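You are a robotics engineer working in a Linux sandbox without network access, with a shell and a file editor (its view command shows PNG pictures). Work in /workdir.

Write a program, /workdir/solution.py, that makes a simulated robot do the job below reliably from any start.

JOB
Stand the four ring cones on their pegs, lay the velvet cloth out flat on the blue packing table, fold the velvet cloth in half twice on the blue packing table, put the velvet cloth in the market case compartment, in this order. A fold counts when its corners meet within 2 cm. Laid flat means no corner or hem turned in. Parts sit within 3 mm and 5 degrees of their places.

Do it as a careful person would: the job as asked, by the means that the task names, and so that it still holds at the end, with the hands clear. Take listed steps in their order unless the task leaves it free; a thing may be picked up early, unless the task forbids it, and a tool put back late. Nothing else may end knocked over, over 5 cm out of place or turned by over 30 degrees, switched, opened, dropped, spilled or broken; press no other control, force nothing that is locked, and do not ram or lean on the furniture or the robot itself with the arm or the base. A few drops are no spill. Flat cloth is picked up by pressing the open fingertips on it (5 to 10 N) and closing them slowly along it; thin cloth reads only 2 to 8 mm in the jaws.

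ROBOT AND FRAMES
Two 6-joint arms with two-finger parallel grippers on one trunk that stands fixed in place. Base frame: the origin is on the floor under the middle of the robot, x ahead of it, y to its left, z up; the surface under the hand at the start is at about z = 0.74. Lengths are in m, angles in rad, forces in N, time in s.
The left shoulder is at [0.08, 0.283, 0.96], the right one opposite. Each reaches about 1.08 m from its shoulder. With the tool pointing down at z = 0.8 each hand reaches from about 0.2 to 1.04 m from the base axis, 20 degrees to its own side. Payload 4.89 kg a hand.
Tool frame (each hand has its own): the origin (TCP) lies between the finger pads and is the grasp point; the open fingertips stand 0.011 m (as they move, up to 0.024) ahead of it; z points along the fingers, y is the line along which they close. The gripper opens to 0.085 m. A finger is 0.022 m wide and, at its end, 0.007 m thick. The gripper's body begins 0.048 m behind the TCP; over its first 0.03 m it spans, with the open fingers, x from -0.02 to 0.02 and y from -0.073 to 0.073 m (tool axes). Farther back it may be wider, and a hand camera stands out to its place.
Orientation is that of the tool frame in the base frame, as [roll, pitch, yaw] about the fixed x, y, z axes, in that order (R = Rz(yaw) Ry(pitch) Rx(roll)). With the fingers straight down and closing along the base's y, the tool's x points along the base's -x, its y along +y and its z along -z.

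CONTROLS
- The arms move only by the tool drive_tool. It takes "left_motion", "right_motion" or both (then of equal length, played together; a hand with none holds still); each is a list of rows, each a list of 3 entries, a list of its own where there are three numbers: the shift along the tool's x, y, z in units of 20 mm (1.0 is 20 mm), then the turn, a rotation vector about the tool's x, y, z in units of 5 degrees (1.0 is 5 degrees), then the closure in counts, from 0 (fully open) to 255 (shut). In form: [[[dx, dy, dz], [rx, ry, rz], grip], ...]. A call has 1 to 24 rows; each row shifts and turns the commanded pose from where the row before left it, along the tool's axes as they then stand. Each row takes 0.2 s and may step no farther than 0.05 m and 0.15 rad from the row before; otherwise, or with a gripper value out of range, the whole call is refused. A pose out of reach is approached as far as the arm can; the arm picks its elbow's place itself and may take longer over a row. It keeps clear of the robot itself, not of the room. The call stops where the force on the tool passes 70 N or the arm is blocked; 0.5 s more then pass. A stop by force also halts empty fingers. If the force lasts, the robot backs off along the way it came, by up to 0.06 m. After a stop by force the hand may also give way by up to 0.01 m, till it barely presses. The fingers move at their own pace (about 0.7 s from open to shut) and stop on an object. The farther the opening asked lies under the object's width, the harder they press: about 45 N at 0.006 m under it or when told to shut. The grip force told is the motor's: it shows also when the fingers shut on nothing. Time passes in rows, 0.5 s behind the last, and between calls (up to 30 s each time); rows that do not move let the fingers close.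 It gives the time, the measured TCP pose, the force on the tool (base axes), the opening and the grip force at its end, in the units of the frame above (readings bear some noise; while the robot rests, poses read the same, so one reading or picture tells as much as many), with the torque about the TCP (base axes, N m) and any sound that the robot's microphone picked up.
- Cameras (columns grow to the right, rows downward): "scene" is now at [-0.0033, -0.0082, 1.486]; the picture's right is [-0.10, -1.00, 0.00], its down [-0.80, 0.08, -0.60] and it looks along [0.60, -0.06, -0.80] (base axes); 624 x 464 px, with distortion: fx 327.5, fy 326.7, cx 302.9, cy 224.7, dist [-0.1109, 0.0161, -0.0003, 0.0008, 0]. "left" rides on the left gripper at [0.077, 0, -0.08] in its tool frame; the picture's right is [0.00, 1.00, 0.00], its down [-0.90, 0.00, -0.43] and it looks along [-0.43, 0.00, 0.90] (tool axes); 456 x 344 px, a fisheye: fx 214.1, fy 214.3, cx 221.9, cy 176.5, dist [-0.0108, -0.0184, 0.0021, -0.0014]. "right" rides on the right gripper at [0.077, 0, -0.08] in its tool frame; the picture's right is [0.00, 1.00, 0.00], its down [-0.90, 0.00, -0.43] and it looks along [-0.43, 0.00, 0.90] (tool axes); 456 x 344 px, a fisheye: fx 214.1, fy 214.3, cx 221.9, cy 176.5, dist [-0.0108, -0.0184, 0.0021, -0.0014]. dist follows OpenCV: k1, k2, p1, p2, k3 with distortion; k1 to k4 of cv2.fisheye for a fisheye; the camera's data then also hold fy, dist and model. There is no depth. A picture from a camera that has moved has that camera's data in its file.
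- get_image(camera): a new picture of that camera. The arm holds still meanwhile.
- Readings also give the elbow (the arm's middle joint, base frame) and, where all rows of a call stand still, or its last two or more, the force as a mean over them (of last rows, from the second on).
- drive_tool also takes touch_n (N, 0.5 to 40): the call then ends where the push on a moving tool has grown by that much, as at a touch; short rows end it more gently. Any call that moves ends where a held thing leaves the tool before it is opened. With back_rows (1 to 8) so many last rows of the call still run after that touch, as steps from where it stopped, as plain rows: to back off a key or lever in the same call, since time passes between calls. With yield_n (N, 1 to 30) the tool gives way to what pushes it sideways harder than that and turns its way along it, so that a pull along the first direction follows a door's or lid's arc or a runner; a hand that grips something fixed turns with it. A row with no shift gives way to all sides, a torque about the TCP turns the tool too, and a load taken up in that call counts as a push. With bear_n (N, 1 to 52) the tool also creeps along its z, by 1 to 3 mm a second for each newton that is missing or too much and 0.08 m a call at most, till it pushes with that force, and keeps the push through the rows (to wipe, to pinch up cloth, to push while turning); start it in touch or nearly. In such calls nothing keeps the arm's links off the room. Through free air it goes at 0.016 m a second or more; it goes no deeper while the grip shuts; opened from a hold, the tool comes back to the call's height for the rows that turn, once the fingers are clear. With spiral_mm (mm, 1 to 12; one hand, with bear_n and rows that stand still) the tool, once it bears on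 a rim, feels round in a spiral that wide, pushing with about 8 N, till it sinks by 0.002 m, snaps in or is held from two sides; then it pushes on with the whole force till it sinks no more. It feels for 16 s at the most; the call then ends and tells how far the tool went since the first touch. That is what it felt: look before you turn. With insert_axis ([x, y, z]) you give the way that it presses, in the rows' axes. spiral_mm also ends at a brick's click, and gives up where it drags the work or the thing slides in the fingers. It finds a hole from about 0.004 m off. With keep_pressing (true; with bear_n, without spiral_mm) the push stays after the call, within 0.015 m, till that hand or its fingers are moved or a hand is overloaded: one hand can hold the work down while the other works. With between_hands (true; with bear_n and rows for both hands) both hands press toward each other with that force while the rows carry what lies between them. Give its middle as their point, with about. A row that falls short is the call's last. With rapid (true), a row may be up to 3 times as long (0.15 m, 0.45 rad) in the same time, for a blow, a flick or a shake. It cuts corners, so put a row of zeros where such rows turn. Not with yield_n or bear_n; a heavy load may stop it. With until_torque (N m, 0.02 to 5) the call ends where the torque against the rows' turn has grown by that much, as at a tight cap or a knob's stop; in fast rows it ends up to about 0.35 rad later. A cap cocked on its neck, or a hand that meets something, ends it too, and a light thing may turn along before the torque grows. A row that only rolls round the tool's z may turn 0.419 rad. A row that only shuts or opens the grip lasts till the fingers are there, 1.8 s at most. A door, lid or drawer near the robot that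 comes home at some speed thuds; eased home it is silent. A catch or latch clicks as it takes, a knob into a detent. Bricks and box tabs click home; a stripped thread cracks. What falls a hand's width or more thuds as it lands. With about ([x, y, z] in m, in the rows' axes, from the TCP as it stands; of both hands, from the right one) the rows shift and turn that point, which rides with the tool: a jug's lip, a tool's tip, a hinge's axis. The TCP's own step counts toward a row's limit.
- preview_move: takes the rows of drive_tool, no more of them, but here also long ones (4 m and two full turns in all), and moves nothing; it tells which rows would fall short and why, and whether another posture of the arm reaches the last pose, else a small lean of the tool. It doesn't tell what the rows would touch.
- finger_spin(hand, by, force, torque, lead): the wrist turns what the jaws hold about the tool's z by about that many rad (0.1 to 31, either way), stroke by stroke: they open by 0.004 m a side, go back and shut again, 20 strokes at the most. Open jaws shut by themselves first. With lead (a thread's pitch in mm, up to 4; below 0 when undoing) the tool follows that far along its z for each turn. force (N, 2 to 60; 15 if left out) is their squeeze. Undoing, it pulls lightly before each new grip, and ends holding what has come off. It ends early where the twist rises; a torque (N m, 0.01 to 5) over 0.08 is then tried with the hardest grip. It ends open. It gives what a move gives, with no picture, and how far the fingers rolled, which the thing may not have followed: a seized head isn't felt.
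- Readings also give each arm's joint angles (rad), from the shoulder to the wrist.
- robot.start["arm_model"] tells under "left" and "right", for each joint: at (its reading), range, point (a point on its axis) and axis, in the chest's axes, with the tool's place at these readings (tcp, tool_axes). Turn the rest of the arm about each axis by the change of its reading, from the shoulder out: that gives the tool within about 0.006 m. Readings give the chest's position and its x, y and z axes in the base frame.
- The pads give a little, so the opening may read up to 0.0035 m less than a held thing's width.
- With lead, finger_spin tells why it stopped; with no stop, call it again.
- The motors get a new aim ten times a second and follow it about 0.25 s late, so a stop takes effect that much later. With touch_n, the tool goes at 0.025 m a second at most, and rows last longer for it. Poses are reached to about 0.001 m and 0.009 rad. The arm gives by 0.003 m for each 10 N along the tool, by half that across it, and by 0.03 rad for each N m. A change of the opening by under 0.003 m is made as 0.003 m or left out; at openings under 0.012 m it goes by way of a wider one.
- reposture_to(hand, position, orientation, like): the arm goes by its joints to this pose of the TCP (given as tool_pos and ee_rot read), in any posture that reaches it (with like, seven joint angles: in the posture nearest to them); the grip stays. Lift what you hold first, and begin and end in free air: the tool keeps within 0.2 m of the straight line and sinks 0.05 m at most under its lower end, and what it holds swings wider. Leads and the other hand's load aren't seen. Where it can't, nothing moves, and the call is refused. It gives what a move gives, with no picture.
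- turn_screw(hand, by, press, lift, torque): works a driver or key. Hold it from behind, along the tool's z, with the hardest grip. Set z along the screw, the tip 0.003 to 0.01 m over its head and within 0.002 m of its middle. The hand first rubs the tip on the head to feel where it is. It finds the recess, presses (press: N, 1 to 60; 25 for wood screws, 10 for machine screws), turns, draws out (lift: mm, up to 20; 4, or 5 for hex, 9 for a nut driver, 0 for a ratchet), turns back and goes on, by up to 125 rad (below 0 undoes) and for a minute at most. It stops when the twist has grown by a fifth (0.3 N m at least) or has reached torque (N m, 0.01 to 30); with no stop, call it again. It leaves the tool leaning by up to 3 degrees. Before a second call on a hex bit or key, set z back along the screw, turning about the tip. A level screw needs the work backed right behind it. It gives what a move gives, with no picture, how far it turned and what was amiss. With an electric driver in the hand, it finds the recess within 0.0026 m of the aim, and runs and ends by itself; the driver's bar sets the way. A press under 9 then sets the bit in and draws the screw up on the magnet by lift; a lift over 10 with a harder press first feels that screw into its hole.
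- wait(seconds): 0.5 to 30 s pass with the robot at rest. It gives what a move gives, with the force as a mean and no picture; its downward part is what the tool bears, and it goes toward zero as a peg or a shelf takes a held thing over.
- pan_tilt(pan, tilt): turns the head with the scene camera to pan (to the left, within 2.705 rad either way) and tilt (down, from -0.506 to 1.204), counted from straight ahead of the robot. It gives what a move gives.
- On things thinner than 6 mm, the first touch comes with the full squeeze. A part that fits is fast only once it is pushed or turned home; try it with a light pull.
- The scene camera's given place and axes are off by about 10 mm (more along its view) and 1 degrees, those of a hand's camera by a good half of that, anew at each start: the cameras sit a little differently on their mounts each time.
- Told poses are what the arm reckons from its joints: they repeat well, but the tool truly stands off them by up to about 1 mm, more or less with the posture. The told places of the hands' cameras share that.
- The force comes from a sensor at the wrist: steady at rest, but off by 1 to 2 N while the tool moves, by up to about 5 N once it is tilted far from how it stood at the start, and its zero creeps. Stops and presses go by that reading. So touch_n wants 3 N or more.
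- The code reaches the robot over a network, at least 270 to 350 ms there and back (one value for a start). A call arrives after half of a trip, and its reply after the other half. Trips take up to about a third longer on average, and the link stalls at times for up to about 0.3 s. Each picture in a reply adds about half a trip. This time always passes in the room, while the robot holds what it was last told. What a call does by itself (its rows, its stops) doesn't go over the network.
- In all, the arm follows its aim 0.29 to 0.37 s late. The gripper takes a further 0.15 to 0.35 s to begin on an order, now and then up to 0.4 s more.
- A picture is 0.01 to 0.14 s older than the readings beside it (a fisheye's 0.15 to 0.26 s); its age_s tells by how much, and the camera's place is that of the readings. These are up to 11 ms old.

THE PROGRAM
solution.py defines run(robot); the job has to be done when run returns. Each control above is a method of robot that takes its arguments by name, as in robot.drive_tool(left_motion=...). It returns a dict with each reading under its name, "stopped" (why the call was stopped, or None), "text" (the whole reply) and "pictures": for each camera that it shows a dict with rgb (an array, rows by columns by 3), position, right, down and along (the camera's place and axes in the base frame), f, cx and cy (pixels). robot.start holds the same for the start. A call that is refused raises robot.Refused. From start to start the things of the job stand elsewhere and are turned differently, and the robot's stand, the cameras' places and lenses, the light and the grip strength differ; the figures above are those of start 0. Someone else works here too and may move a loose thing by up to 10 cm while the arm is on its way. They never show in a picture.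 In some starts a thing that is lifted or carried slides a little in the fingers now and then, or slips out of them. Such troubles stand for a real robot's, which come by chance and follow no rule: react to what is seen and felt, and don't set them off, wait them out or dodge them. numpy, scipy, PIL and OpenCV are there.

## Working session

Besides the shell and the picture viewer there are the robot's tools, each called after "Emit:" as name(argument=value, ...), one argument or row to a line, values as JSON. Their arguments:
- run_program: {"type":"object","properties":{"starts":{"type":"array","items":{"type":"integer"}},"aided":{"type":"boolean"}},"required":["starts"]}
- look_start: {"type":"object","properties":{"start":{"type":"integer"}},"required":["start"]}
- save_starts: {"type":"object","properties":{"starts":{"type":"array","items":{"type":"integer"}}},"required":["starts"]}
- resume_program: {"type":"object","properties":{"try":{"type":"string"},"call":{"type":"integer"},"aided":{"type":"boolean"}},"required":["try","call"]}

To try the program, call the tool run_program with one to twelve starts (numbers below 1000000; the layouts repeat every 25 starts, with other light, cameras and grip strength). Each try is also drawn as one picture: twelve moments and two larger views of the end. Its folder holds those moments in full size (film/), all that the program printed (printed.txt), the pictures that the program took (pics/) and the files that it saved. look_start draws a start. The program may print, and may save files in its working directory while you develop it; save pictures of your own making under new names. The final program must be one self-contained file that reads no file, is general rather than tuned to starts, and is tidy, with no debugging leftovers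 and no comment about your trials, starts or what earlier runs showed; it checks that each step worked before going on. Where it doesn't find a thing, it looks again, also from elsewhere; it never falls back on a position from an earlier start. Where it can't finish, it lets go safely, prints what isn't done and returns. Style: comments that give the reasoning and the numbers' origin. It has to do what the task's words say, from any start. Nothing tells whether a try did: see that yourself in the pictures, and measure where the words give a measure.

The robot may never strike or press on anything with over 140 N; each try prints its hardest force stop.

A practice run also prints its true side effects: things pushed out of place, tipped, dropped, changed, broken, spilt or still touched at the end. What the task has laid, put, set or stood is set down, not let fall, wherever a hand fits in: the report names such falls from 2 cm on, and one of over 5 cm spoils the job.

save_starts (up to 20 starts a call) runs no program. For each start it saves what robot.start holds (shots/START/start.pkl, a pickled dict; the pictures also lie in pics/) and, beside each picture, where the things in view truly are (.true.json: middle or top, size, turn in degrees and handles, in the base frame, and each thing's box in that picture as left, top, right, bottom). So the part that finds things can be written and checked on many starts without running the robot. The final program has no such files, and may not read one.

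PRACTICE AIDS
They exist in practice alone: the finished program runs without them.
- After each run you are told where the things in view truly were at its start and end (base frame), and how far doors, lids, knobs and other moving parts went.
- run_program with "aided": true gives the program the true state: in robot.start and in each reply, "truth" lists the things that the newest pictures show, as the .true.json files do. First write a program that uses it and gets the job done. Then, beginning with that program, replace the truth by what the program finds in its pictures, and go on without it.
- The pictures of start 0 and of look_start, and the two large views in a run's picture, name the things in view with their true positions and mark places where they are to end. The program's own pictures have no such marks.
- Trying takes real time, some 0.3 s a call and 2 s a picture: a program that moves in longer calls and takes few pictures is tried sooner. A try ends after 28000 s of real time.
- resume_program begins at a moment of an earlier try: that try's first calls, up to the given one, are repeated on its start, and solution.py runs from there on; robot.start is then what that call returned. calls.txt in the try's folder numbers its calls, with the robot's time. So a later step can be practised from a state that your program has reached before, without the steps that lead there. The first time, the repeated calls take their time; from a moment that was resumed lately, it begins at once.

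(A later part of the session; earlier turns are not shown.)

```bash
cd /workdir; cat src/c_job.py src/z_run.py
```

```text
# ---------------------------------------------------------------- the job
class Bench:
    """What is known of the table and the case, and the moves that all steps share."""
    TRAVEL_Z = 0.95          # fingertips 0.1 above the cones' tips
    # Out of the left arm's way, over the right arm's own column and well off the wall.
    PARKED = Pose(np.array([0.28, -0.27, 1.05]), down(np.pi / 4), OPEN)

    def __init__(self, robot):
        self.robot, self.arms = robot, Arms(robot)
        self.mount = np.zeros(6)
        self.table = self.case = None

    def travel(self, hand, *way):
        """Go to the first pose from above, over everything that stands on the table, and on."""
        here, goal = self.arms.pose(hand), way[0]
        approach = []
        if np.linalg.norm((goal.p - here.p)[:2]) > 0.03 or goal.R[:, 0] @ here.R[:, 0] < 0.9:
            approach = [self.overhead(hand, pose) for pose in (here, goal) if pose.p[2] < self.TRAVEL_Z]
        self.arms.move({hand: approach + list(way)}, step=0.05)

    def overhead(self, hand, pose):
        """The pose at travelling height, drawn toward the shoulder as far as reach demands."""
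        inward = unit(at_height(ARM_BASE[hand] - pose.p, 0))
        for back in np.arange(0, 0.2, 0.01):
            above = pose._replace(p=at_height(pose.p + back * inward, self.TRAVEL_Z))
            if reaches(hand, above):
                break
        return above

    def park_right(self):
        self.travel("right", self.PARKED)

    def picture(self):
        hand = self.arms.pose("left")._replace(width=self.arms.opening("left"))
        return View(self.robot.get_image(camera="left")["pictures"]["left"], hand, self.mount)

    def look(self, eye, yaw, pitch=0.0, width=OPEN):
        """A picture from `eye`, straight down or pitched toward `yaw`. The hand hides what lies
        more than some 15 degrees toward `yaw`, so the eye belongs on that side of a thing."""
        inward = unit(at_height(ARM_BASE["left"] - eye, 0))
        for back in np.arange(0, 0.4, 0.01):
            for twist in (0.0, -0.2, -0.4):
                R = down(yaw + twist, pitch - CAMERA_PITCH)
                pose = Pose(eye + back * inward - R @ CAMERA_AT, R, width)
                if reaches("left", pose):
                    self.travel("left", pose)
                    return self.picture()
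        raise Mishap("no place to look from")

    def look_from_front(self, x, y, height, width=OPEN):
        return self.look(self.table.point(x, y, TOP + height), self.table.heading + np.pi / 2, width=width)

    def set_up(self):
        """Find the table and the case, and learn how the camera really sits on the hand."""
        self.park_right()
        # From 0.45 m up the fisheye takes in about 1.2 m of the room ahead of the robot.
        for x, y, yaw in ((0.55, 0.2, 2.3), (0.6, 0.1, -0.5), (0.45, 0.4, 1.5), (0.5, -0.05, 0.5)):
            view = self.look(np.array([x, y, TOP + 0.45]), yaw)
            self.table = find_table(view)
            case = self.table and find_case(view, self.table)
            if case and self.calibrate(view, case):
                return
        raise Unfinished("the table and the case weren't found")

    def calibrate(self, overview, case):
        """Views from opposite sides, near and far, upright and pitched tell a shift of the camera
        from a turn of it, and both from the case's own place."""
        views = [overview]
        for side, offset, height, pitch in ((np.pi / 2, 0.07, 0.25, 0.0), (0.0, -0.05, 0.22, CAMERA_PITCH),
                                            (-np.pi / 2, -0.03, 0.2, CAMERA_PITCH), (-np.pi / 2, 0.07, 0.3, 0.0)):
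            yaw = case.heading + side
            views.append(self.look(case.point(0, 0, TOP + height) + offset * level(yaw), yaw, pitch))
        case, mount = fit_case(views, case, np.zeros(6))
        if case is None:
            return False
        self.case, self.mount = case, mount
        self.table = fit_table(views, self.table)
        return self.table is not None

    def find_case_again(self, width=OPEN):
        """Measure the case anew, since it is loose; returns the picture."""
        x = self.table.local(self.case.origin)[0]
        for shift, height in ((0.03, 0.3), (0.0, 0.42), (-0.15, 0.42), (0.15, 0.42)):
            view = self.look_from_front(x + shift, -0.03, height, width)
            case = find_case(view, self.table, self.case.heading)
            case = case and fit_case([view], case)[0]
            if case:
                self.case = case
                return view
        raise Unfinished("the case wasn't found again")

    def obstacles(self, cones=()):
        """The case's walls, the given cones and the room's wall, as balls (x, y, z, radius)."""
        long, short = np.linspace(-0.137, 0.137, 56), np.linspace(-0.107, 0.107, 44)
        z = TOP + CASE_HEIGHT - WALL / 2
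        walls = ([self.case.point(long, np.full(56, y), z) for y in (short[0], short[-1])]
                 + [self.case.point(np.full(44, x), short, z) for x in (long[0], DIVIDER_X, long[-1])])
        balls = [np.c_[points, np.full(len(points), WALL / 2)] for points in walls]
        heights = np.linspace(0.008, CONE_HEIGHT - 0.004, 10)
        for cone in cones:
            balls.append(np.c_[cone.foot + heights[:, None] * cone.axis, np.interp(heights, *CONE_PROFILE.T) + 0.001])
        x, z = np.meshgrid(np.arange(0, 1.0, 0.04), TOP + np.arange(0, 0.4, 0.04))
        balls.append(np.c_[self.table.point(x.ravel(), -Table.DEPTH - 0.1, z.ravel()), np.full(x.size, 0.09)])
        return np.vstack(balls)

    def free_hands(self):
        """After a mishap: open both hands where they are and draw them up."""
        for action in (lambda: self.arms.hold(HANDS, OPEN * 0.6),
                       lambda: self.arms.move({h: [self.overhead(h, self.arms.pose(h))] for h in HANDS
                                               if self.arms.pose(h).p[2] < self.TRAVEL_Z} or {"left": [self.arms.pose("left")]}),
                       self.park_right):
            for _ in range(3):      # a loss from the fingers stops the next call as well
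                try:
                    action()
                    break
                except Mishap:
                    continue


class ConeWork:
    """Step one: the four cones onto the pegs."""
    GRIP_HEIGHT = 0.036      # pads on the thick part, and the tip just short of the palm
    APPROACH_WIDTH = 0.046   # 8 mm to spare on each side; the bay between its walls is 72 mm wide
    SLIDE = 0.022            # what a cone may slide down in the jaws and still be held

    def __init__(self, bench):
        self.bench, self.arms = bench, bench.arms

    def run(self):
        for _ in range(16):
            try:
                filled, empty, loose = self.survey()
                if not empty:
                    return
                standing = [cone for cone in loose if cone.axis[2] > 0.99]
                if standing:
                    self.put_on_peg(standing, empty[0], filled + loose)
                else:
                    self.stand_up(loose[0], filled + loose)
            except Mishap as mishap:
                print("cones, trying again:", mishap)
                self.set_down()
                self.bench.free_hands()
        raise Unfinished("not all cones are on their pegs")

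    def survey(self):
        """The cones that sit on pegs, the empty pegs, and the cones found elsewhere."""
        bench = self.bench
        views = [bench.find_case_again()]
        x = bench.table.local(bench.case.origin)[0]
        finder = ConeFinder(views, bench.table)
        pegs = peg_places(bench.case)
        seated = [finder.seated(peg) for peg in pegs]
        filled = [Cone(peg, UP) for peg, taken in zip(pegs, seated) if taken]
        empty = [peg for peg, taken in zip(pegs, seated) if not taken]
        if not empty:
            return filled, empty, []
        for places in ([(x, -0.3)], [(x - 0.25, -0.1), (x - 0.25, -0.3)], [(x + 0.3, -0.05), (x + 0.25, -0.25)]):
            views += [bench.look_from_front(*place, 0.3) for place in places]
            finder = ConeFinder(views[-2:], bench.table)
            for cone in filled:
                finder.claim(cone)
            loose = finder.loose(len(empty))
            if loose:
                return filled, empty, loose
        raise Mishap("a cone wasn't found")

    def grips(self, cone, others):
        """Upright grips round a standing cone, each with the room it has on its way down."""
        obstacles = self.bench.obstacles([other for other in others if other is not cone])
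        for yaw in np.radians(np.arange(0, 360, 10)):
            pose = Pose(cone.foot + UP * self.GRIP_HEIGHT, down(yaw), self.APPROACH_WIDTH)
            try:
                pose = leaning("left", pose.p + UP * 0.03, yaw, pose.width)._replace(p=pose.p)
            except Mishap:
                continue
            lean = np.arccos(min(1.0, -pose.R[2, 2]))
            # More than 12 mm of room is of no use; then prefer no lean and little turning.
            room = min(0.012, *(clearance(raised(pose, up), obstacles) for up in (0.0, 0.03)))
            yield room - 0.03 * lean + 0.001 * np.cos(yaw - self.bench.case.heading - np.pi / 2), pose

    def put_on_peg(self, standing, peg, cones):
        bench, arms = self.bench, self.arms
        # The cone next to the bay's end of the row leaves the others out of its way.
        cone = max(standing, key=lambda cone: cone.foot @ bench.case.x)
        others = [other for other in cones if other is not cone]
        grip = max(self.grips(cone, cones), key=lambda option: option[0], default=(0, None))[1]
        if grip is None:
            raise Unfinished("a cone is out of reach")
        bench.travel("left", bench.overhead("left", grip)._replace(width=grip.width))
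        finder = ConeFinder([bench.picture()], bench.table)
        near = finder.upright(cone.foot)
        if np.linalg.norm(near.foot - cone.foot) > 0.01 or finder.support(near)[0] < 0.6:
            raise Mishap("the cone is no longer where it was")
        grip = grip._replace(p=near.foot + UP * self.GRIP_HEIGHT)
        self.take(grip, 0.07)

        # Low over the case's walls, so that a cone that slips has only a short fall.
        seat = self.seat_pose(peg, grip)
        before = Pose(seat.p - 0.06 * bench.case.x, seat.R)
        route = np.vstack([np.linspace(grip.p, before.p, 40), np.linspace(before.p, seat.p, 10)])
        near_others = any(np.linalg.norm((route - other.foot)[:, :2], axis=1).min() < 0.046 for other in others)
        over = CONE_HEIGHT + BOARD_HEIGHT if near_others else CASE_HEIGHT
        z = TOP + over + self.SLIDE + self.GRIP_HEIGHT
        arms.move({"left": [pose._replace(p=at_height(pose.p, z), width=None) for pose in (grip, before, seat)]
                   + [raised(seat, PEG_HEIGHT + self.SLIDE)]}, step=0.035)
        self.seat(seat)
        arms.hold(["left"], self.APPROACH_WIDTH)
        arms.lift(["left"], 0.075, step=0.03)

    def take(self, grip, above):
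        """Come down on a cone by feel, close, and make sure that its thick part is in the jaws."""
        self.arms.move({"left": [raised(grip, above, grip.width)]})
        if self.arms.move({"left": [grip]}, step=0.01, touch_n=6):
            raise Mishap("the fingers met something beside the cone")
        self.arms.hold(["left"], SHUT)
        if abs(self.arms.opening("left") - 2 * CONE_RADIUS) > 0.004:
            raise Mishap("the jaws didn't close on a cone")

    def seat_pose(self, peg, grip):
        """Jaws across the bay, clear of the neighbours; turning only about the vertical keeps the
        cone upright."""
        yaw = attitude("left", grip)[2]
        options = [Pose(peg + UP * self.GRIP_HEIGHT, turn(UP * (self.bench.case.heading + side - yaw)) @ grip.R)
                   for side in (np.pi / 2, -np.pi / 2)]
        options = [pose for pose in options if reaches("left", raised(pose, 0.11))]
        if not options:
            raise Mishap("the peg is out of reach with this grip")
        return min(options, key=lambda pose: abs(attitude("left", pose)[2] - yaw))

    def seat(self, seat):
        """A cone can only have slid down in the jaws, so at full depth it is surely on its peg."""
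        self.arms.move({"left": [raised(seat, -0.003)]}, step=0.005, touch_n=4)
        if self.arms.pose("left").p[2] > seat.p[2] + 0.006:
            felt = self.arms.hold(["left"], rows=3, bear_n=8, spiral_mm=5)
            if self.arms.pose("left").p[2] > seat.p[2] + 0.006 and "sank" not in (felt or ""):
                raise Mishap("the cone didn't find its peg")

    def set_down(self):
        """If a cone is still in the jaws, stand it in the empty compartment for a fresh grip."""
        bench, arms = self.bench, self.arms
        try:
            if abs(arms.opening("left") - 2 * CONE_RADIUS) > 0.004:
                return
            here = arms.pose("left")
            z = TOP + BOARD_HEIGHT + CONE_HEIGHT + self.SLIDE + self.GRIP_HEIGHT
            spot = Pose(bench.case.point(COMPARTMENT_X, 0, TOP + WALL + self.GRIP_HEIGHT), here.R)
            arms.move({"left": [Pose(at_height(p, z), here.R) for p in (here.p, spot.p)] + [raised(spot, 0.05)]})
            arms.move({"left": [raised(spot, -0.008)]}, step=0.005, touch_n=4)
        except Mishap as mishap:
            print("cones, while setting one down:", mishap)

    def stand_up(self, cone, cones):
        raise Unfinished("lying cone")


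def run(robot):
    bench = Bench(robot)
    bench.set_up()
    ConeWork(bench).run()
```

```bash
cd /workdir; for s in 0 5 17 21; do echo == $s; ls runs/018_start$s; grep '##' runs/018_start$s/log.txt; done; cat dev/t1.py; cat dev/base.py
```

```text
== 0
calls.txt
film
film.png
log.txt
p00.pkl
p01.pkl
p02.pkl
p03.pkl
p04.pkl
p05.pkl
p06.pkl
pics
printed.txt
solution.py
## case [0.6495 0.1615 0.8095] table [ 0.2594 -0.0509  0.7932] mount [-0.0014 -0.0017 -0.0014  0.0049  0.0051 -0.0226] pic 5
## case err [-1.5497  0.4985] 0.4
## case [0.6501 0.1611 0.8094] table [ 0.2594 -0.0509  0.7932] mount [-0.0014 -0.0017 -0.0014  0.0049  0.0051 -0.0226] pic 6
## case err [-0.926   0.1438] 0.4
## survey 0 [([-6.5, 6.4, 0.0], 0, 0), ([-3.7, 5.3, 0.0], 0, 0), ([0.1, 1.6, 0.0], 0, 0), ([0.5, -0.3, 0.0], 0, 0)] pic 7
## real 43
== 5
calls.txt
film
film.png
log.txt
p00.pkl
p01.pkl
p02.pkl
p03.pkl
p04.pkl
p05.pkl
p06.pkl
pics
printed.txt
solution.py
## case [0.6698 0.1809 0.7832] table [ 0.2602 -0.0464  0.7875] mount [ 0.0017  0.0019 -0.0025  0.0065  0.0033 -0.0068] pic 5
## case err [-1.2007  0.9498] -0.1
## case [0.6694 0.1805 0.7819] table [ 0.2602 -0.0464  0.7875] mount [ 0.0017  0.0019 -0.0025  0.0065  0.0033 -0.0068] pic 6
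## case err [-1.5611  0.5064] -0.2
## survey 0 [([-2.3, 0.6, 0.0], 0, 0), ([-0.7, 1.7, 0.0], 0, 0), ([-1.5, 1.8, 0.0], 0, 0), ([-1.9, 1.8, 0.0], 0, 0)] pic 7
## real 44
== 17
calls.txt
film
film.png
log.txt
p00.pkl
p01.pkl
p02.pkl
p03.pkl
p04.pkl
p05.pkl
p06.pkl
pics
printed.txt
solution.py
## case [0.6255 0.1161 0.804 ] table [ 0.2603 -0.0488  0.7917] mount [-0.0075  0.0126 -0.0108 -0.0146  0.0147 -0.009 ] pic 5
## case err [-1.5442  0.11  ] 0.1
## case [0.6267 0.1158 0.8067] table [ 0.2603 -0.0488  0.7917] mount [-0.0075  0.0126 -0.0108 -0.0146  0.0147 -0.009 ] pic 6
## case err [-0.3448 -0.2069] 0.2
## survey 0 [([-3.5, 1.2, 0.0], 0, 0), ([0.2, 2.4, 1.9], 21, 0), ([-2.4, 0.8, 2.6], 22, 0), ([-0.2, 2.3, 0.0], 0, 0)] pic 7
## real 45
== 21
calls.txt
film
film.png
log.txt
p00.pkl
p01.pkl
p02.pkl
p03.pkl
pics
printed.txt
solution.py
## real 27
import sys,glob,pickle,time; sys.path.insert(0,'dev')
exec(open('src/a_core.py').read()+open('src/b_see.py').read())
np.set_printoptions(precision=4,suppress=True,linewidth=170)
def load(f,mount=np.zeros(6)):
    cam,r,l=pickle.load(open(f,'rb'))
    v=View(cam,Pose(np.array(l['left_tool_pos']),Rotation.from_euler('xyz',l['left_ee_rot']).as_matrix(),l['left_opening']),mount); v.truth=r.get('truth',[]); return v
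if __name__=='__main__':
  ims=[]
  for s in (1,5,10,12,18,21):
    d=f'runs/012_start{s}/'; t0=time.time()
    V=[load(d+f'cal{i}.pkl') for i in range(3)]
    tb=find_table(V[0]); 
    if tb is None: print('no table'); tb=Table(0.2585,-0.0458,np.radians(45))
    case=find_case(V[0],tb); c2,m=fit_case(V,case,np.zeros(6)); tb2=fit_table(V,tb)
    T={t['name']:t for t in V[0].truth}
    print(s,'table',tb.values(),tb2.values() if tb2 else None,'case',case.values(),c2.values(),np.degrees(c2.heading)-180,T['market case']['centre'],T['market case']['yaw'],'mount',m,round(time.time()-t0,1))
    t0=time.time(); W=[V[1],load(d+'row.pkl',m)]; F=ConeFinder(W,tb2); cs=F.loose(4)
    tr=np.array([t['centre'] for t in W[1].truth if t['name']=='ring cone'])-[0,0,0.04]
    err=lambda c:(np.round((c.foot-tr[np.argmin(np.linalg.norm(tr-c.foot,axis=1))])*1000,1).tolist(),round(float(c.axis[2]),2))
    print('  cones',[err(c) for c in cs],round(time.time()-t0,1))
    P=load(d+'pre0.pkl',m); F=ConeFinder([P],tb2); print('  close',[(err(F.upright(c.foot)),np.round(F.support(F.upright(c.foot)),2).tolist()) for c in cs])
    E=load(d+'done.pkl',m); c3,_=fit_case([E],find_case(E,tb2,c2.heading)); F=ConeFinder([E],tb2)
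    print('  done',c3.values(),[t['centre'] for t in E.truth if t['name']=='market case'],[(np.round((F.upright(p).foot-p)*1000,1)[:2].tolist(),round(F.support(F.upright(p))[0],2)) for p in peg_places(c3)])
    for v in (W[1],P,E):
        vote=ConeFinder([v],tb2).votes[0][::3,::3]; im=v.picture['rgb'][:,:,::-1].copy(); im[vote==0]//=3; im[...,2]=np.where(vote>0,255,im[...,2]); im[...,0][vote>0]//=3; ims.append(im)
  cv2.imwrite('view/a.png',np.vstack([np.hstack(ims[i:i+3]) for i in (0,9,12)]))
import numpy as np, cv2, pickle, json, time
from scipy.spatial.transform import Rotation as Rot
np.set_printoptions(precision=4, suppress=True, linewidth=160)
def unit(v):
    v=np.asarray(v,float); return v/np.linalg.norm(v)
def down(yaw=0.0, lean=0.0, toward=None):
    """fingers down; yaw=0: camera on the robot's side. lean: fingertips swing out toward heading `toward`."""
    R=Rot.from_euler('z',yaw).as_matrix()@np.diag([-1.,1,-1])
    t=yaw if toward is None else toward
    return Rot.from_rotvec(lean*np.array([np.sin(t),-np.cos(t),0])).as_matrix()@R
def parts(h,p,R):
    ax=np.cross([0,0,-1],R[:,2]); n=np.linalg.norm(ax); t=ax/max(n,1e-9)*np.arctan2(n,-R[2,2])
    Q=Rot.from_rotvec(-t).as_matrix()@R; yaw=np.arctan2(-Q[1,0],-Q[0,0])
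    w=np.asarray(p)-0.242*R[:,2]-BASE[h]; phi=np.arctan2(w[1],w[0])+(1 if h=='left' else -1)*np.arcsin(min(1,0.134/np.hypot(w[0],w[1])))
    return np.array([t[0],t[1],phi+(yaw-phi+np.pi)%(2*np.pi)-np.pi])
def whole(a): return Rot.from_rotvec([a[0],a[1],0]).as_matrix()@down(a[2])
class Bot:
    def __init__(s,robot):
        s.r=robot; s.last=robot.start; s.grip={}
        for h in('left','right'):
            s.grip[h]=0 if s.last[h+'_opening']>0.08 else (255 if s.last[h+'_finger_force']>5 else s.counts(s.last[h+'_opening']))
        s.n=0
    @staticmethod
    def counts(w): return float(np.clip(255*(1-w/0.085),0,255))
    def pose(s,h): return np.array(s.last[h+'_tool_pos']),Rot.from_euler('xyz',s.last[h+'_ee_rot']).as_matrix()
    def rows(s,h,way,step=0.04,turn=0.13,n=None):
        p,R=s.pose(h); rows=[]; g=s.grip[h]
        for w in way:
            p1=p if w[0] is None else np.array(w[0],float); R1=R if len(w)<2 or w[1] is None else w[1]
            g1=g if len(w)<3 or w[2] is None else w[2]
            a0,a1=parts(h,p,R),parts(h,p1,R1)
            k=max(1,int(np.ceil(max(np.linalg.norm(p1-p)/step,np.linalg.norm(a1-a0)/turn))))
            if len(w)>3: k=max(k,w[3])
            d=(p1-p)/k
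            for i in range(k):
                Rn=whole(a0+(a1-a0)*(i+1)/k)
                rows.append([(R.T@d/0.02).tolist(),(np.degrees(Rot.from_matrix(R.T@Rn).as_rotvec())/5).tolist(),float(g+(g1-g)*(i+1)/k)]); R=Rn
            p,R,g=p1,R1,g1
        return rows
    def play(s,rows,**kw):
        n=max(len(v) for v in rows.values())
        for h,v in rows.items(): v+= [[[0,0,0],[0,0,0],v[-1][2]]]*(n-len(v))
        for i in range(0,n,24):
            s.last=s.r.drive_tool(**{h+'_motion':v[i:i+24] for h,v in rows.items()},**kw); s.n+=1
            for h,v in rows.items(): s.grip[h]=v[i:i+24][-1][2]
            extra=[l for l in s.last['text'].split('\n') if not l.startswith(('t:','left_','right_','chest','head','left joints','right joints'))]
            if extra: print('  call',s.n,'t',s.last['t'],' | '.join(extra)[:260])
            if 'out of reach' in s.last['text']: raise RuntimeError('short')
            if s.last['stopped']: break
        return s.last
    def go(s,h,*way,step=0.04,turn=0.13,**kw): return s.play({h:s.rows(h,way,step,turn)},**kw)
    def go2(s,wl,wr,step=0.04,turn=0.13,**kw): return s.play({'left':s.rows('left',wl,step,turn),'right':s.rows('right',wr,step,turn)},**kw)
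    def pic(s,c,name=None):
        r=s.r.get_image(camera=c); s.n+=1; s.seen=r
        p=r['pictures'][c]
        if name: pickle.dump((p,{k:v for k,v in r.items() if k!='pictures'},{k:v for k,v in s.last.items() if k!='pictures'}),open(name+'.pkl','wb'))
        return p
    def say(s,h,tag=''):
        l=s.last
        print(tag,'n',s.n,'t',l['t'],h,l[h+'_tool_pos'],l[h+'_ee_rot'],'F',l[h+'_ft_force'],'open',l[h+'_opening'],l[h+'_finger_force'],'stop',l['stopped'])
    def cloth(s,tag=''):
        for t in s.seen.get('truth',[]):
            if t['name']=='velvet cloth': print(tag,{k:v for k,v in t.items() if k not in('name','box')})
    def tc(s,tag=''):
        for t in s.last.get('truth',[]):
            if t['name']=='velvet cloth':
                o=np.array(t['own_corners'])
                print(tag,'own',o.tolist(),'open',t['lies_open'],'top',t['top_z'],'sides',np.round(np.linalg.norm(o-np.roll(o,1,0),axis=1),3)); return o
    def pinch(s,h,xy,R,w=0.03,force=7,z=0.74,n=8):
        g=s.counts(w)
        s.go(h,([xy[0],xy[1],z+0.07],R,g),([xy[0],xy[1],z+0.032],R,g))
        s.play({h:[[[0,0,0],[0,0,0],g]]*4},bear_n=force); s.say(h,'bear')
        s.play({h:[[[0,0,0],[0,0,0],g+(255-g)*min(1,(i+1)/n)] for i in range(n+2)]},bear_n=force); s.say(h,'shut')
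def project(cam,P):
    d=np.asarray(P,float)-cam['position']
    x,y,z=d@cam['right'],d@cam['down'],d@cam['along']; k=cam['dist']
    if cam['model']=='fisheye':
        r=np.hypot(x,y)+1e-12; t=np.arctan2(r,z); t2=t*t
        s=t*(1+t2*(k[0]+t2*(k[1]+t2*(k[2]+t2*k[3]))))/r; s=np.where(t<1.3,s,1e3); a,b=x*s,y*s
    else:
        z=np.maximum(z,1e-3); x,y=x/z,y/z; r2=x*x+y*y; s=1+r2*(k[0]+r2*(k[1]+r2*k[4]))
        a=x*s+2*k[2]*x*y+k[3]*(r2+2*x*x); b=y*s+k[2]*(r2+2*y*y)+2*k[3]*x*y
    return np.stack([cam['f']*a+cam['cx'],cam['fy']*b+cam['cy']],-1)
T0=np.array([0.902,0.23]); TU=np.array([1,1])/2**.5; TV=np.array([-1,1])/2**.5
def W(u,v,z=None):
    p=T0+u*TU+v*TV
    return p if z is None else np.array([p[0],p[1],z])
def UV(p): p=np.asarray(p)[...,:2]-T0; return np.stack([p@TU,p@TV],-1)
def ortho(cam,box=(-0.15,0.45,-0.28,0.32),res=0.001,z=0.742):
    u,v=np.meshgrid(np.arange(box[0],box[1],res),np.arange(box[3],box[2],-res))
    P=np.dstack([T0+u[...,None]*TU+v[...,None]*TV,np.full(u.shape,z)])
    m=project(cam,P).astype(np.float32)
    return cv2.remap(cam['rgb'],m[...,0],m[...,1],cv2.INTER_CUBIC)
LB=np.array([0.06,0.42])
def reachR(p,yaw,extra=0.0):
    """orientation with the least outward lean that reaches p"""
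    d=np.array(p[:2])-LB; r=np.linalg.norm(d); hd=np.arctan2(d[1],d[0])
    for lean in np.arange(0,1.5,0.02):
        wr=r-0.242*np.sin(lean)-0.1*np.cos(lean); wz=p[2]+0.242*np.cos(lean)-0.1*np.sin(lean)-0.96
        if np.hypot(wr,wz)<0.805: break
    return down(yaw,max(lean,extra),hd)
def top(b,name,u=0.1,v=0.08):
    p=W(u,v,0.97); p[0]-=0.05
    b.go('left',(p,down(0,0.0),0),step=0.05,turn=0.145); c=b.pic('left',name)
    for t in b.seen.get('truth',[]):
        if t['name']=='velvet cloth':
            o=UV(np.array(t['own_corners'])); print(name,'uv',np.round(o,3).tolist(),'open',t['lies_open'],'top',t['top_z'],'sides',np.round(np.linalg.norm(o-np.roll(o,1,0),axis=1),3),'t',b.last['t'])
            return o
def variant(robot):
    return int(np.argmin(np.abs(np.array(STARTX)-robot.start['left_tool_pos'][:2]).sum(1)))
STARTX= [[0.5, 0.3483], [0.5201, 0.4208], [0.6326, 0.3267], [0.5537, 0.418], [0.6131, 0.3561], [0.6057, 0.3905], [0.5781, 0.4381], [0.5116, 0.3038], [0.5292, 0.3723], [0.508, 0.3763], [0.66, 0.3613], [0.6521, 0.4642], [0.6572, 0.3939], [0.58, 0.3157], [0.5697, 0.4232], [0.552, 0.3899], [0.5781, 0.4671], [0.6484, 0.4307], [0.648, 0.4691], [0.6171, 0.4536], [0.5106, 0.3756], [0.5577, 0.3889], [0.4906, 0.2711], [0.62, 0.3717], [0.522, 0.4187]]
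D=np.radians
BASE={'left':np.array([0.06,0.42,0.96]),'right':np.array([0.06,-0.42,0.96])}
def stretch(h,p,R):
    """shoulder to wrist-1 distance (max 0.817)"""
    z=R[:,2]; w=np.asarray(p)-0.242*z-BASE[h]; sg=-1 if h=='left' else 1
    r=np.hypot(w[0],w[1]); phi=np.arctan2(w[1],w[0])-sg*np.arcsin(min(1,0.134/r))
    n=np.array([-np.sin(phi),np.cos(phi),0]); d5=unit(np.cross(z,n))
    return np.linalg.norm(w-sg*0.134*n-0.1*d5)
def leanR(h,p,yaw,least=0.0,lim=0.808,toward=None):
    d=np.array(p[:2])-BASE[h][:2]; hd=np.arctan2(d[1],d[0]) if toward is None else toward
    L=np.arange(least,1.6,0.02); S=np.array([stretch(h,p,down(yaw,l,hd)) for l in L])
    ok=np.nonzero(S<lim)[0]
    return down(yaw,L[ok[0]] if len(ok) else L[np.argmin(S)],hd)
def top(b,name,u=0.1,v=0.08):
    p=W(u,v,0.95); p[0]+=0.0
    b.go('left',(p,leanR('left',p,0),0),step=0.05,turn=0.145); c=b.pic('left',name)
    for t in b.seen.get('truth',[]):
        if t['name']=='velvet cloth':
            o=UV(np.array(t['own_corners'])); print(name,'uv',np.round(o,3).tolist(),'open',t['lies_open'],'top',t['top_z'],'sides',np.round(np.linalg.norm(o-np.roll(o,1,0),axis=1),3),'t',b.last['t'])
            return o
def closeR(p,ang,lim=0.806):
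    """closing axis level and along heading ang; lean about it only as far as reach needs"""
    best=None
    for yaw in (ang-np.pi/2,ang+np.pi/2):
        yaw=(yaw+np.pi)%(2*np.pi)-np.pi
        if abs(yaw)>np.pi/2+1e-6: continue
        for l in np.arange(0,1.0,0.02):
            R=down(yaw,l)
            s=stretch('left',p,R)
            if best is None or s<best[0]: best=(s,R)
            if s<lim: return R
    return best[1]
def tipTCP(xy,R,lift=0.0,z=0.74):
    """TCP that puts the lowest edge of the shut fingertips at xy"""
    x=R[:,0]; e=R[:,2]*0.024+(-np.sign(x[2])*x*0.011*min(1,abs(x[2])*5))
    return np.array([xy[0],xy[1],z+lift])-e
def pinch(b,xy,ang,w=0.05,force=7,R=None,h='left',z=0.74,say=False):
    if R is None: R=closeR([xy[0],xy[1],0.77],ang)
    g=b.counts(w); g1=b.counts(0.009); Z=[0,0,0]
    b.go(h,(tipTCP(xy,R,0.05,z),R,g),step=0.05,turn=0.145); b.go(h,(tipTCP(xy,R,0.003,z),R,g,3))
    b.play({h:[[Z,Z,g]]*5},bear_n=force)
    if say: b.say(h,'bear')
    b.play({h:[[Z,Z,g1]]*2},bear_n=force)
    if say: b.say(h,'half')
    b.play({h:[[Z,Z,255]]*2})
    if say: b.say(h,'shut')
    return R
def letgo(b,h='left',w=0.05):
    p,R=b.pose(h); b.go(h,(None,None,b.counts(w)),(p+[0,0,0.06],None,None,3))
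def thing(b,name):
    for src in (b.last,getattr(b,'seen',{}),b.r.start):
        for t in src.get('truth',[]):
            if t['name']==name: return t
def look(b,name,u=-0.45,v=0.03):
    b.go('left',(W(u+0.03,v,1.08),down(D(45),-0.1),0),step=0.05,turn=0.145); c=b.pic('left',name)
    t=thing(b,'velvet cloth'); o=UV(np.array(t['own_corners']))
    print(name,'uv',np.round(o,3).tolist(),'open',t['lies_open'],'top',t['top_z'],'t',b.last['t'])
    return o
def slide_case(b,du,h='left'):
    c=thing(b,'market case'); a=D(c['yaw']+180); d=np.array([np.cos(a),np.sin(a),0]); p=np.array(c['centre'])-d*0.137; p[2]=0.778
    R=down(a-np.pi/2); g=b.counts(0.03)
    b.go(h,(p+[0,0,0.1],R,g),step=0.05,turn=0.145); b.go(h,(p,R,g),(None,None,255),(None,None,255,2),step=0.025)
    b.go(h,(p+np.r_[TU,0]*du,),step=0.015)
    b.go(h,(None,None,g),(b.pose(h)[0]+[0,0,0.1],))
NBOX=(-0.72,-0.15,-0.26,0.36)
def outline(cam,box=NBOX,res=0.001):
    im=cv2.GaussianBlur(ortho(cam,box,res).astype(np.float32),(0,0),1.2); r,g,bl=im[...,0],im[...,1],im[...,2]; s=r+g+bl+20
    m=(((r-g)/s>0.03)&((bl-g)/s>0.0)).astype(np.uint8)
    m=cv2.morphologyEx(m,cv2.MORPH_OPEN,np.ones((3,3))); m=cv2.morphologyEx(m,cv2.MORPH_CLOSE,np.ones((5,5)))
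    c=max(cv2.findContours(m,cv2.RETR_EXTERNAL,cv2.CHAIN_APPROX_NONE)[0],key=cv2.contourArea)[:,0].astype(float)
    c=np.stack([box[0]+c[:,0]*res,box[3]-c[:,1]*res],1)
    if np.sum(c[:,0]*np.roll(c[:,1],-1)-c[:,1]*np.roll(c[:,0],-1))<0: c=c[::-1]
    s=np.r_[0,np.cumsum(np.linalg.norm(np.diff(c,axis=0),axis=1))]; t=np.arange(0,s[-1],0.001)
    from scipy.ndimage import gaussian_filter1d
    return gaussian_filter1d(np.stack([np.interp(t,s,c[:,0]),np.interp(t,s,c[:,1])],1),1.5,axis=0,mode='wrap')
def straight(c,i,sg,tol=0.004):
    n=len(c); k=15
    while k<320:
        seg=c[(i+sg*np.arange(k+5))%n]; d=unit(seg[-1]-seg[0])
        if np.abs((seg-seg[0])@[d[1],-d[0]]).max()>tol: break
        k+=5
    e=c[(i+sg*k)%n]-c[i]
    return unit(e),np.linalg.norm(e)
def hd(d): return np.arctan2(d[1],d[0])+D(45)
def yawof(R): return np.arctan2(-R[1,0],-R[0,0])
def own(b): return np.array(thing(b,'velvet cloth')['own_corners'])
def taut(b,most=0.12,n=3):
    pl,pr=b.pose('left')[0],b.pose('right')[0]; d=unit(pl-pr)*most/2
    b.go2([(pl+d,)],[(pr-d,)],step=0.003,touch_n=n)
    pl,pr=b.pose('left')[0],b.pose('right')[0]
    print('taut',round(np.linalg.norm(pl-pr),3),b.last['left_ft_force'],b.last['right_ft_force'],b.last['left_opening'],b.last['right_opening'],b.last['stopped'])
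    return np.linalg.norm(pl-pr)
def camR(yaw,tilt=0.0):
    """tool orientation whose camera looks straight down (tilt: further toward the fingers)"""
    return down(yaw,-0.445+tilt)
def camTCP(c,R): return np.asarray(c)-R@[0.077,0,-0.08]
def cones_aided(b,pics=False,say=False):
    T=b.last['truth'] if 'truth' in b.last else b.r.start['truth']
    c=thing(b,'market case'); a=D(c['yaw']+180); d=np.array([np.cos(a),np.sin(a),0]); e=np.array([-d[1],d[0],0]); C=np.array(c['centre'])
    if pics:
        for i,yaw in enumerate((-45,45,135)):
            R=camR(a-D(45)+D(yaw)); b.go('left',(camTCP([C[0],C[1],1.02],R),R,0),step=0.05,turn=0.145); b.pic('left','cal%d'%i)
    R=camR(D(-45)); b.go('left',(camTCP(W(-0.24,-0.03,1.03),R),R,0),step=0.05,turn=0.145); b.pic('left','row')
    cones=sorted([np.array(t['centre']) for t in b.seen['truth'] if t['name']=='ring cone'],key=lambda p:-UV(p)[0])
    g=b.counts(0.044); Z=[0,0,0]
    for i,q in enumerate(cones):
        R=down(D(-45)); p=np.array([q[0],q[1],0.782]); R=down(np.arctan2(*(cones[0]-cones[3])[[1,0]])-D(45))
        b.go('left',(p+[0,0,0.09],R,g),step=0.05,turn=0.145)
        if pics: b.pic('left','pre%d'%i)
        b.go('left',(p,R,g),(None,None,255),(p+[0,0,0.09],),step=0.03)
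        if say: b.say('left','held')
        peg=C+d*0.098+e*0.048*(1.5-i); R=down(a-np.pi/2)
        b.go('left',([peg[0],peg[1],0.872],R),([peg[0],peg[1],0.808],R,None,3))
        if pics: b.pic('left','in%d'%i)
        b.play({'left':[[Z,Z,255]]*3},bear_n=8,spiral_mm=5)
        if say: b.say('left','seat'); print('off',(b.pose('left')[0]-peg)@np.c_[d,e])
        b.go('left',(None,None,g),(b.pose('left')[0]+[0,0,0.09],),step=0.03)
    if pics:
        R=camR(a-D(90)); b.go('left',(camTCP([C[0],C[1],1.05],R),R,0),step=0.05,turn=0.145); b.pic('left','done')
        c=thing(b,'market case'); print('case',c['centre'],c['yaw'],[np.round((np.array(t['centre'])-c['centre'])@np.c_[d,e,[0,0,1]],4).tolist()+[t['tilt']] for t in b.seen['truth'] if t['name']=='ring cone'])
def both(b,way,**kw):
    """way: rows of (pl,Rl,pr,Rr[,grip]); the hands pass each waypoint together"""
    L,Rr=[],[]; (pl,Ql),(pr,Qr)=b.pose('left'),b.pose('right'); step=kw.pop('step',0.03)
    for w in way:
        ang=lambda h,p,A,q,B:np.linalg.norm(parts(h,p,A)-parts(h,q,B))
        k=int(np.ceil(max(np.linalg.norm(w[0]-pl)/step,np.linalg.norm(w[2]-pr)/step,ang('left',pl,Ql,w[0],w[1])/0.13,ang('right',pr,Qr,w[2],w[3])/0.13,1)))
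        g=w[4] if len(w)>4 else None
        L.append((w[0],w[1],g,k)); Rr.append((w[2],w[3],g,k)); pl,Ql,pr,Qr=w[:4]
    return b.go2(L,Rr,step=0.05,turn=0.15,**kw)
def push_case(b,du,h='left'):
    c=thing(b,'market case'); a=D(c['yaw']+180); d=np.array([np.cos(a),np.sin(a),0]); p=np.array(c['centre'])-d*(0.137+0.02*np.sign(du)*(1 if du>0 else 0)-(0.022 if du<0 else 0)); p[2]=0.768
    R=down(a)
    b.go(h,(p+[0,0,0.1],R,0),step=0.05,turn=0.145); b.go(h,(p,R,0),step=0.025)
    b.go(h,(p+np.r_[TU,0]*(du+0.007*np.sign(du)),down(D(45))),step=0.015)
    q=b.pose(h)[0]-np.r_[TU,0]*0.008*np.sign(du); b.go(h,(q,),(q+[0,0,0.1],))
def pinch2(b,pl,Rl,pr,Rr,w=0.05,force=7,z=0.74):
    g=b.counts(w); g1=b.counts(0.009); Z=[0,0,0]
    both(b,[(tipTCP(pl,Rl,0.07,z),Rl,tipTCP(pr,Rr,0.07,z),Rr,g)],step=0.045); both(b,[(tipTCP(pl,Rl,0.004,z),Rl,tipTCP(pr,Rr,0.004,z),Rr,g)],step=0.02)
    b.play({h:[[Z,Z,g]]*5 for h in('left','right')},bear_n=force)
    b.play({h:[[Z,Z,g1]]*2 for h in('left','right')},bear_n=force)
    b.play({h:[[Z,Z,255]]*2 for h in('left','right')})
    st(b,'pinched')
def st(b,tag):
    l=b.last; print(tag,'t',l['t'],*[(np.round(UV(l[h+'_tool_pos']),3).tolist(),round(l[h+'_tool_pos'][2],3),l[h+'_ft_force'],l[h+'_opening'],l[h+'_finger_force']) for h in('left','right')])
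def shift(b,*ds,step=0.02,**kw):
    """both hands, table-frame offsets from where they are: (du,dv,dz[,spread])"""
    (pl,Rl),(pr,Rr)=b.pose('left'),b.pose('right'); e=unit(pl-pr); way=[]
    for d in ds:
        v=np.r_[TU*d[0]+TV*d[1],d[2]]; s=e*(d[3]/2 if len(d)>3 else 0); way.append((pl+v+s,Rl,pr+v-s,Rr))
    return both(b,way,step=step,**kw)
def park(b): b.go2([(b.pose('left')[0]+[0,0,0.1],)],[(b.pose('right')[0]+[0,0,0.1],)]); b.go('right',(W(-0.79,0.1,1.05),down(D(45))),step=0.05,turn=0.145)
def gaps(b,tag,pairs=((0,1),(3,2),(0,3),(1,2))):
    o=own(b); q=np.c_[UV(o),o[:,2]]; print(tag,'gaps',[np.round((q[i]-q[j])*1000).astype(int).tolist() for i,j in pairs],'max',round(max(np.linalg.norm(o[i]-o[j]) for i,j in pairs)*1000),'t',b.last['t'])
def pinch2(b,pl,Rl,pr,Rr,w=0.05,force=7,z=0.74,n=6,say=None,end=255):
    g=b.counts(w); g1=b.counts(0.011); Z=[0,0,0]; H=('left','right')
    both(b,[(tipTCP(pl,Rl,0.07,z),Rl,tipTCP(pr,Rr,0.07,z),Rr,g)],step=0.045); both(b,[(tipTCP(pl,Rl,0.004,z),Rl,tipTCP(pr,Rr,0.004,z),Rr,g)],step=0.02)
    o=own(b); mv=lambda tag:print(tag,'moved',np.round((UV(own(b))-UV(o))*1000).astype(int).tolist())
    b.play({h:[[Z,Z,g]]*8 for h in H},bear_n=force)
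    if say: st(b,'bear'); mv('bear')
    b.play({h:[[Z,Z,g+(g1-g)*(i+1)/n] for i in range(n)] for h in H},bear_n=force)
    if say: st(b,'half')
    b.play({h:[[Z,Z,end]]*2 for h in H})
    st(b,'pinched'); mv('pinched')
def mid(b): p=(b.pose('left')[0]+b.pose('right')[0])/2; return np.r_[UV(p),p[2]]
def track(b,*pts,step=0.02):
    m=mid(b); return shift(b,*[[0 if x is None else x-m[i] for i,x in enumerate(p)] for p in pts],step=step)
```

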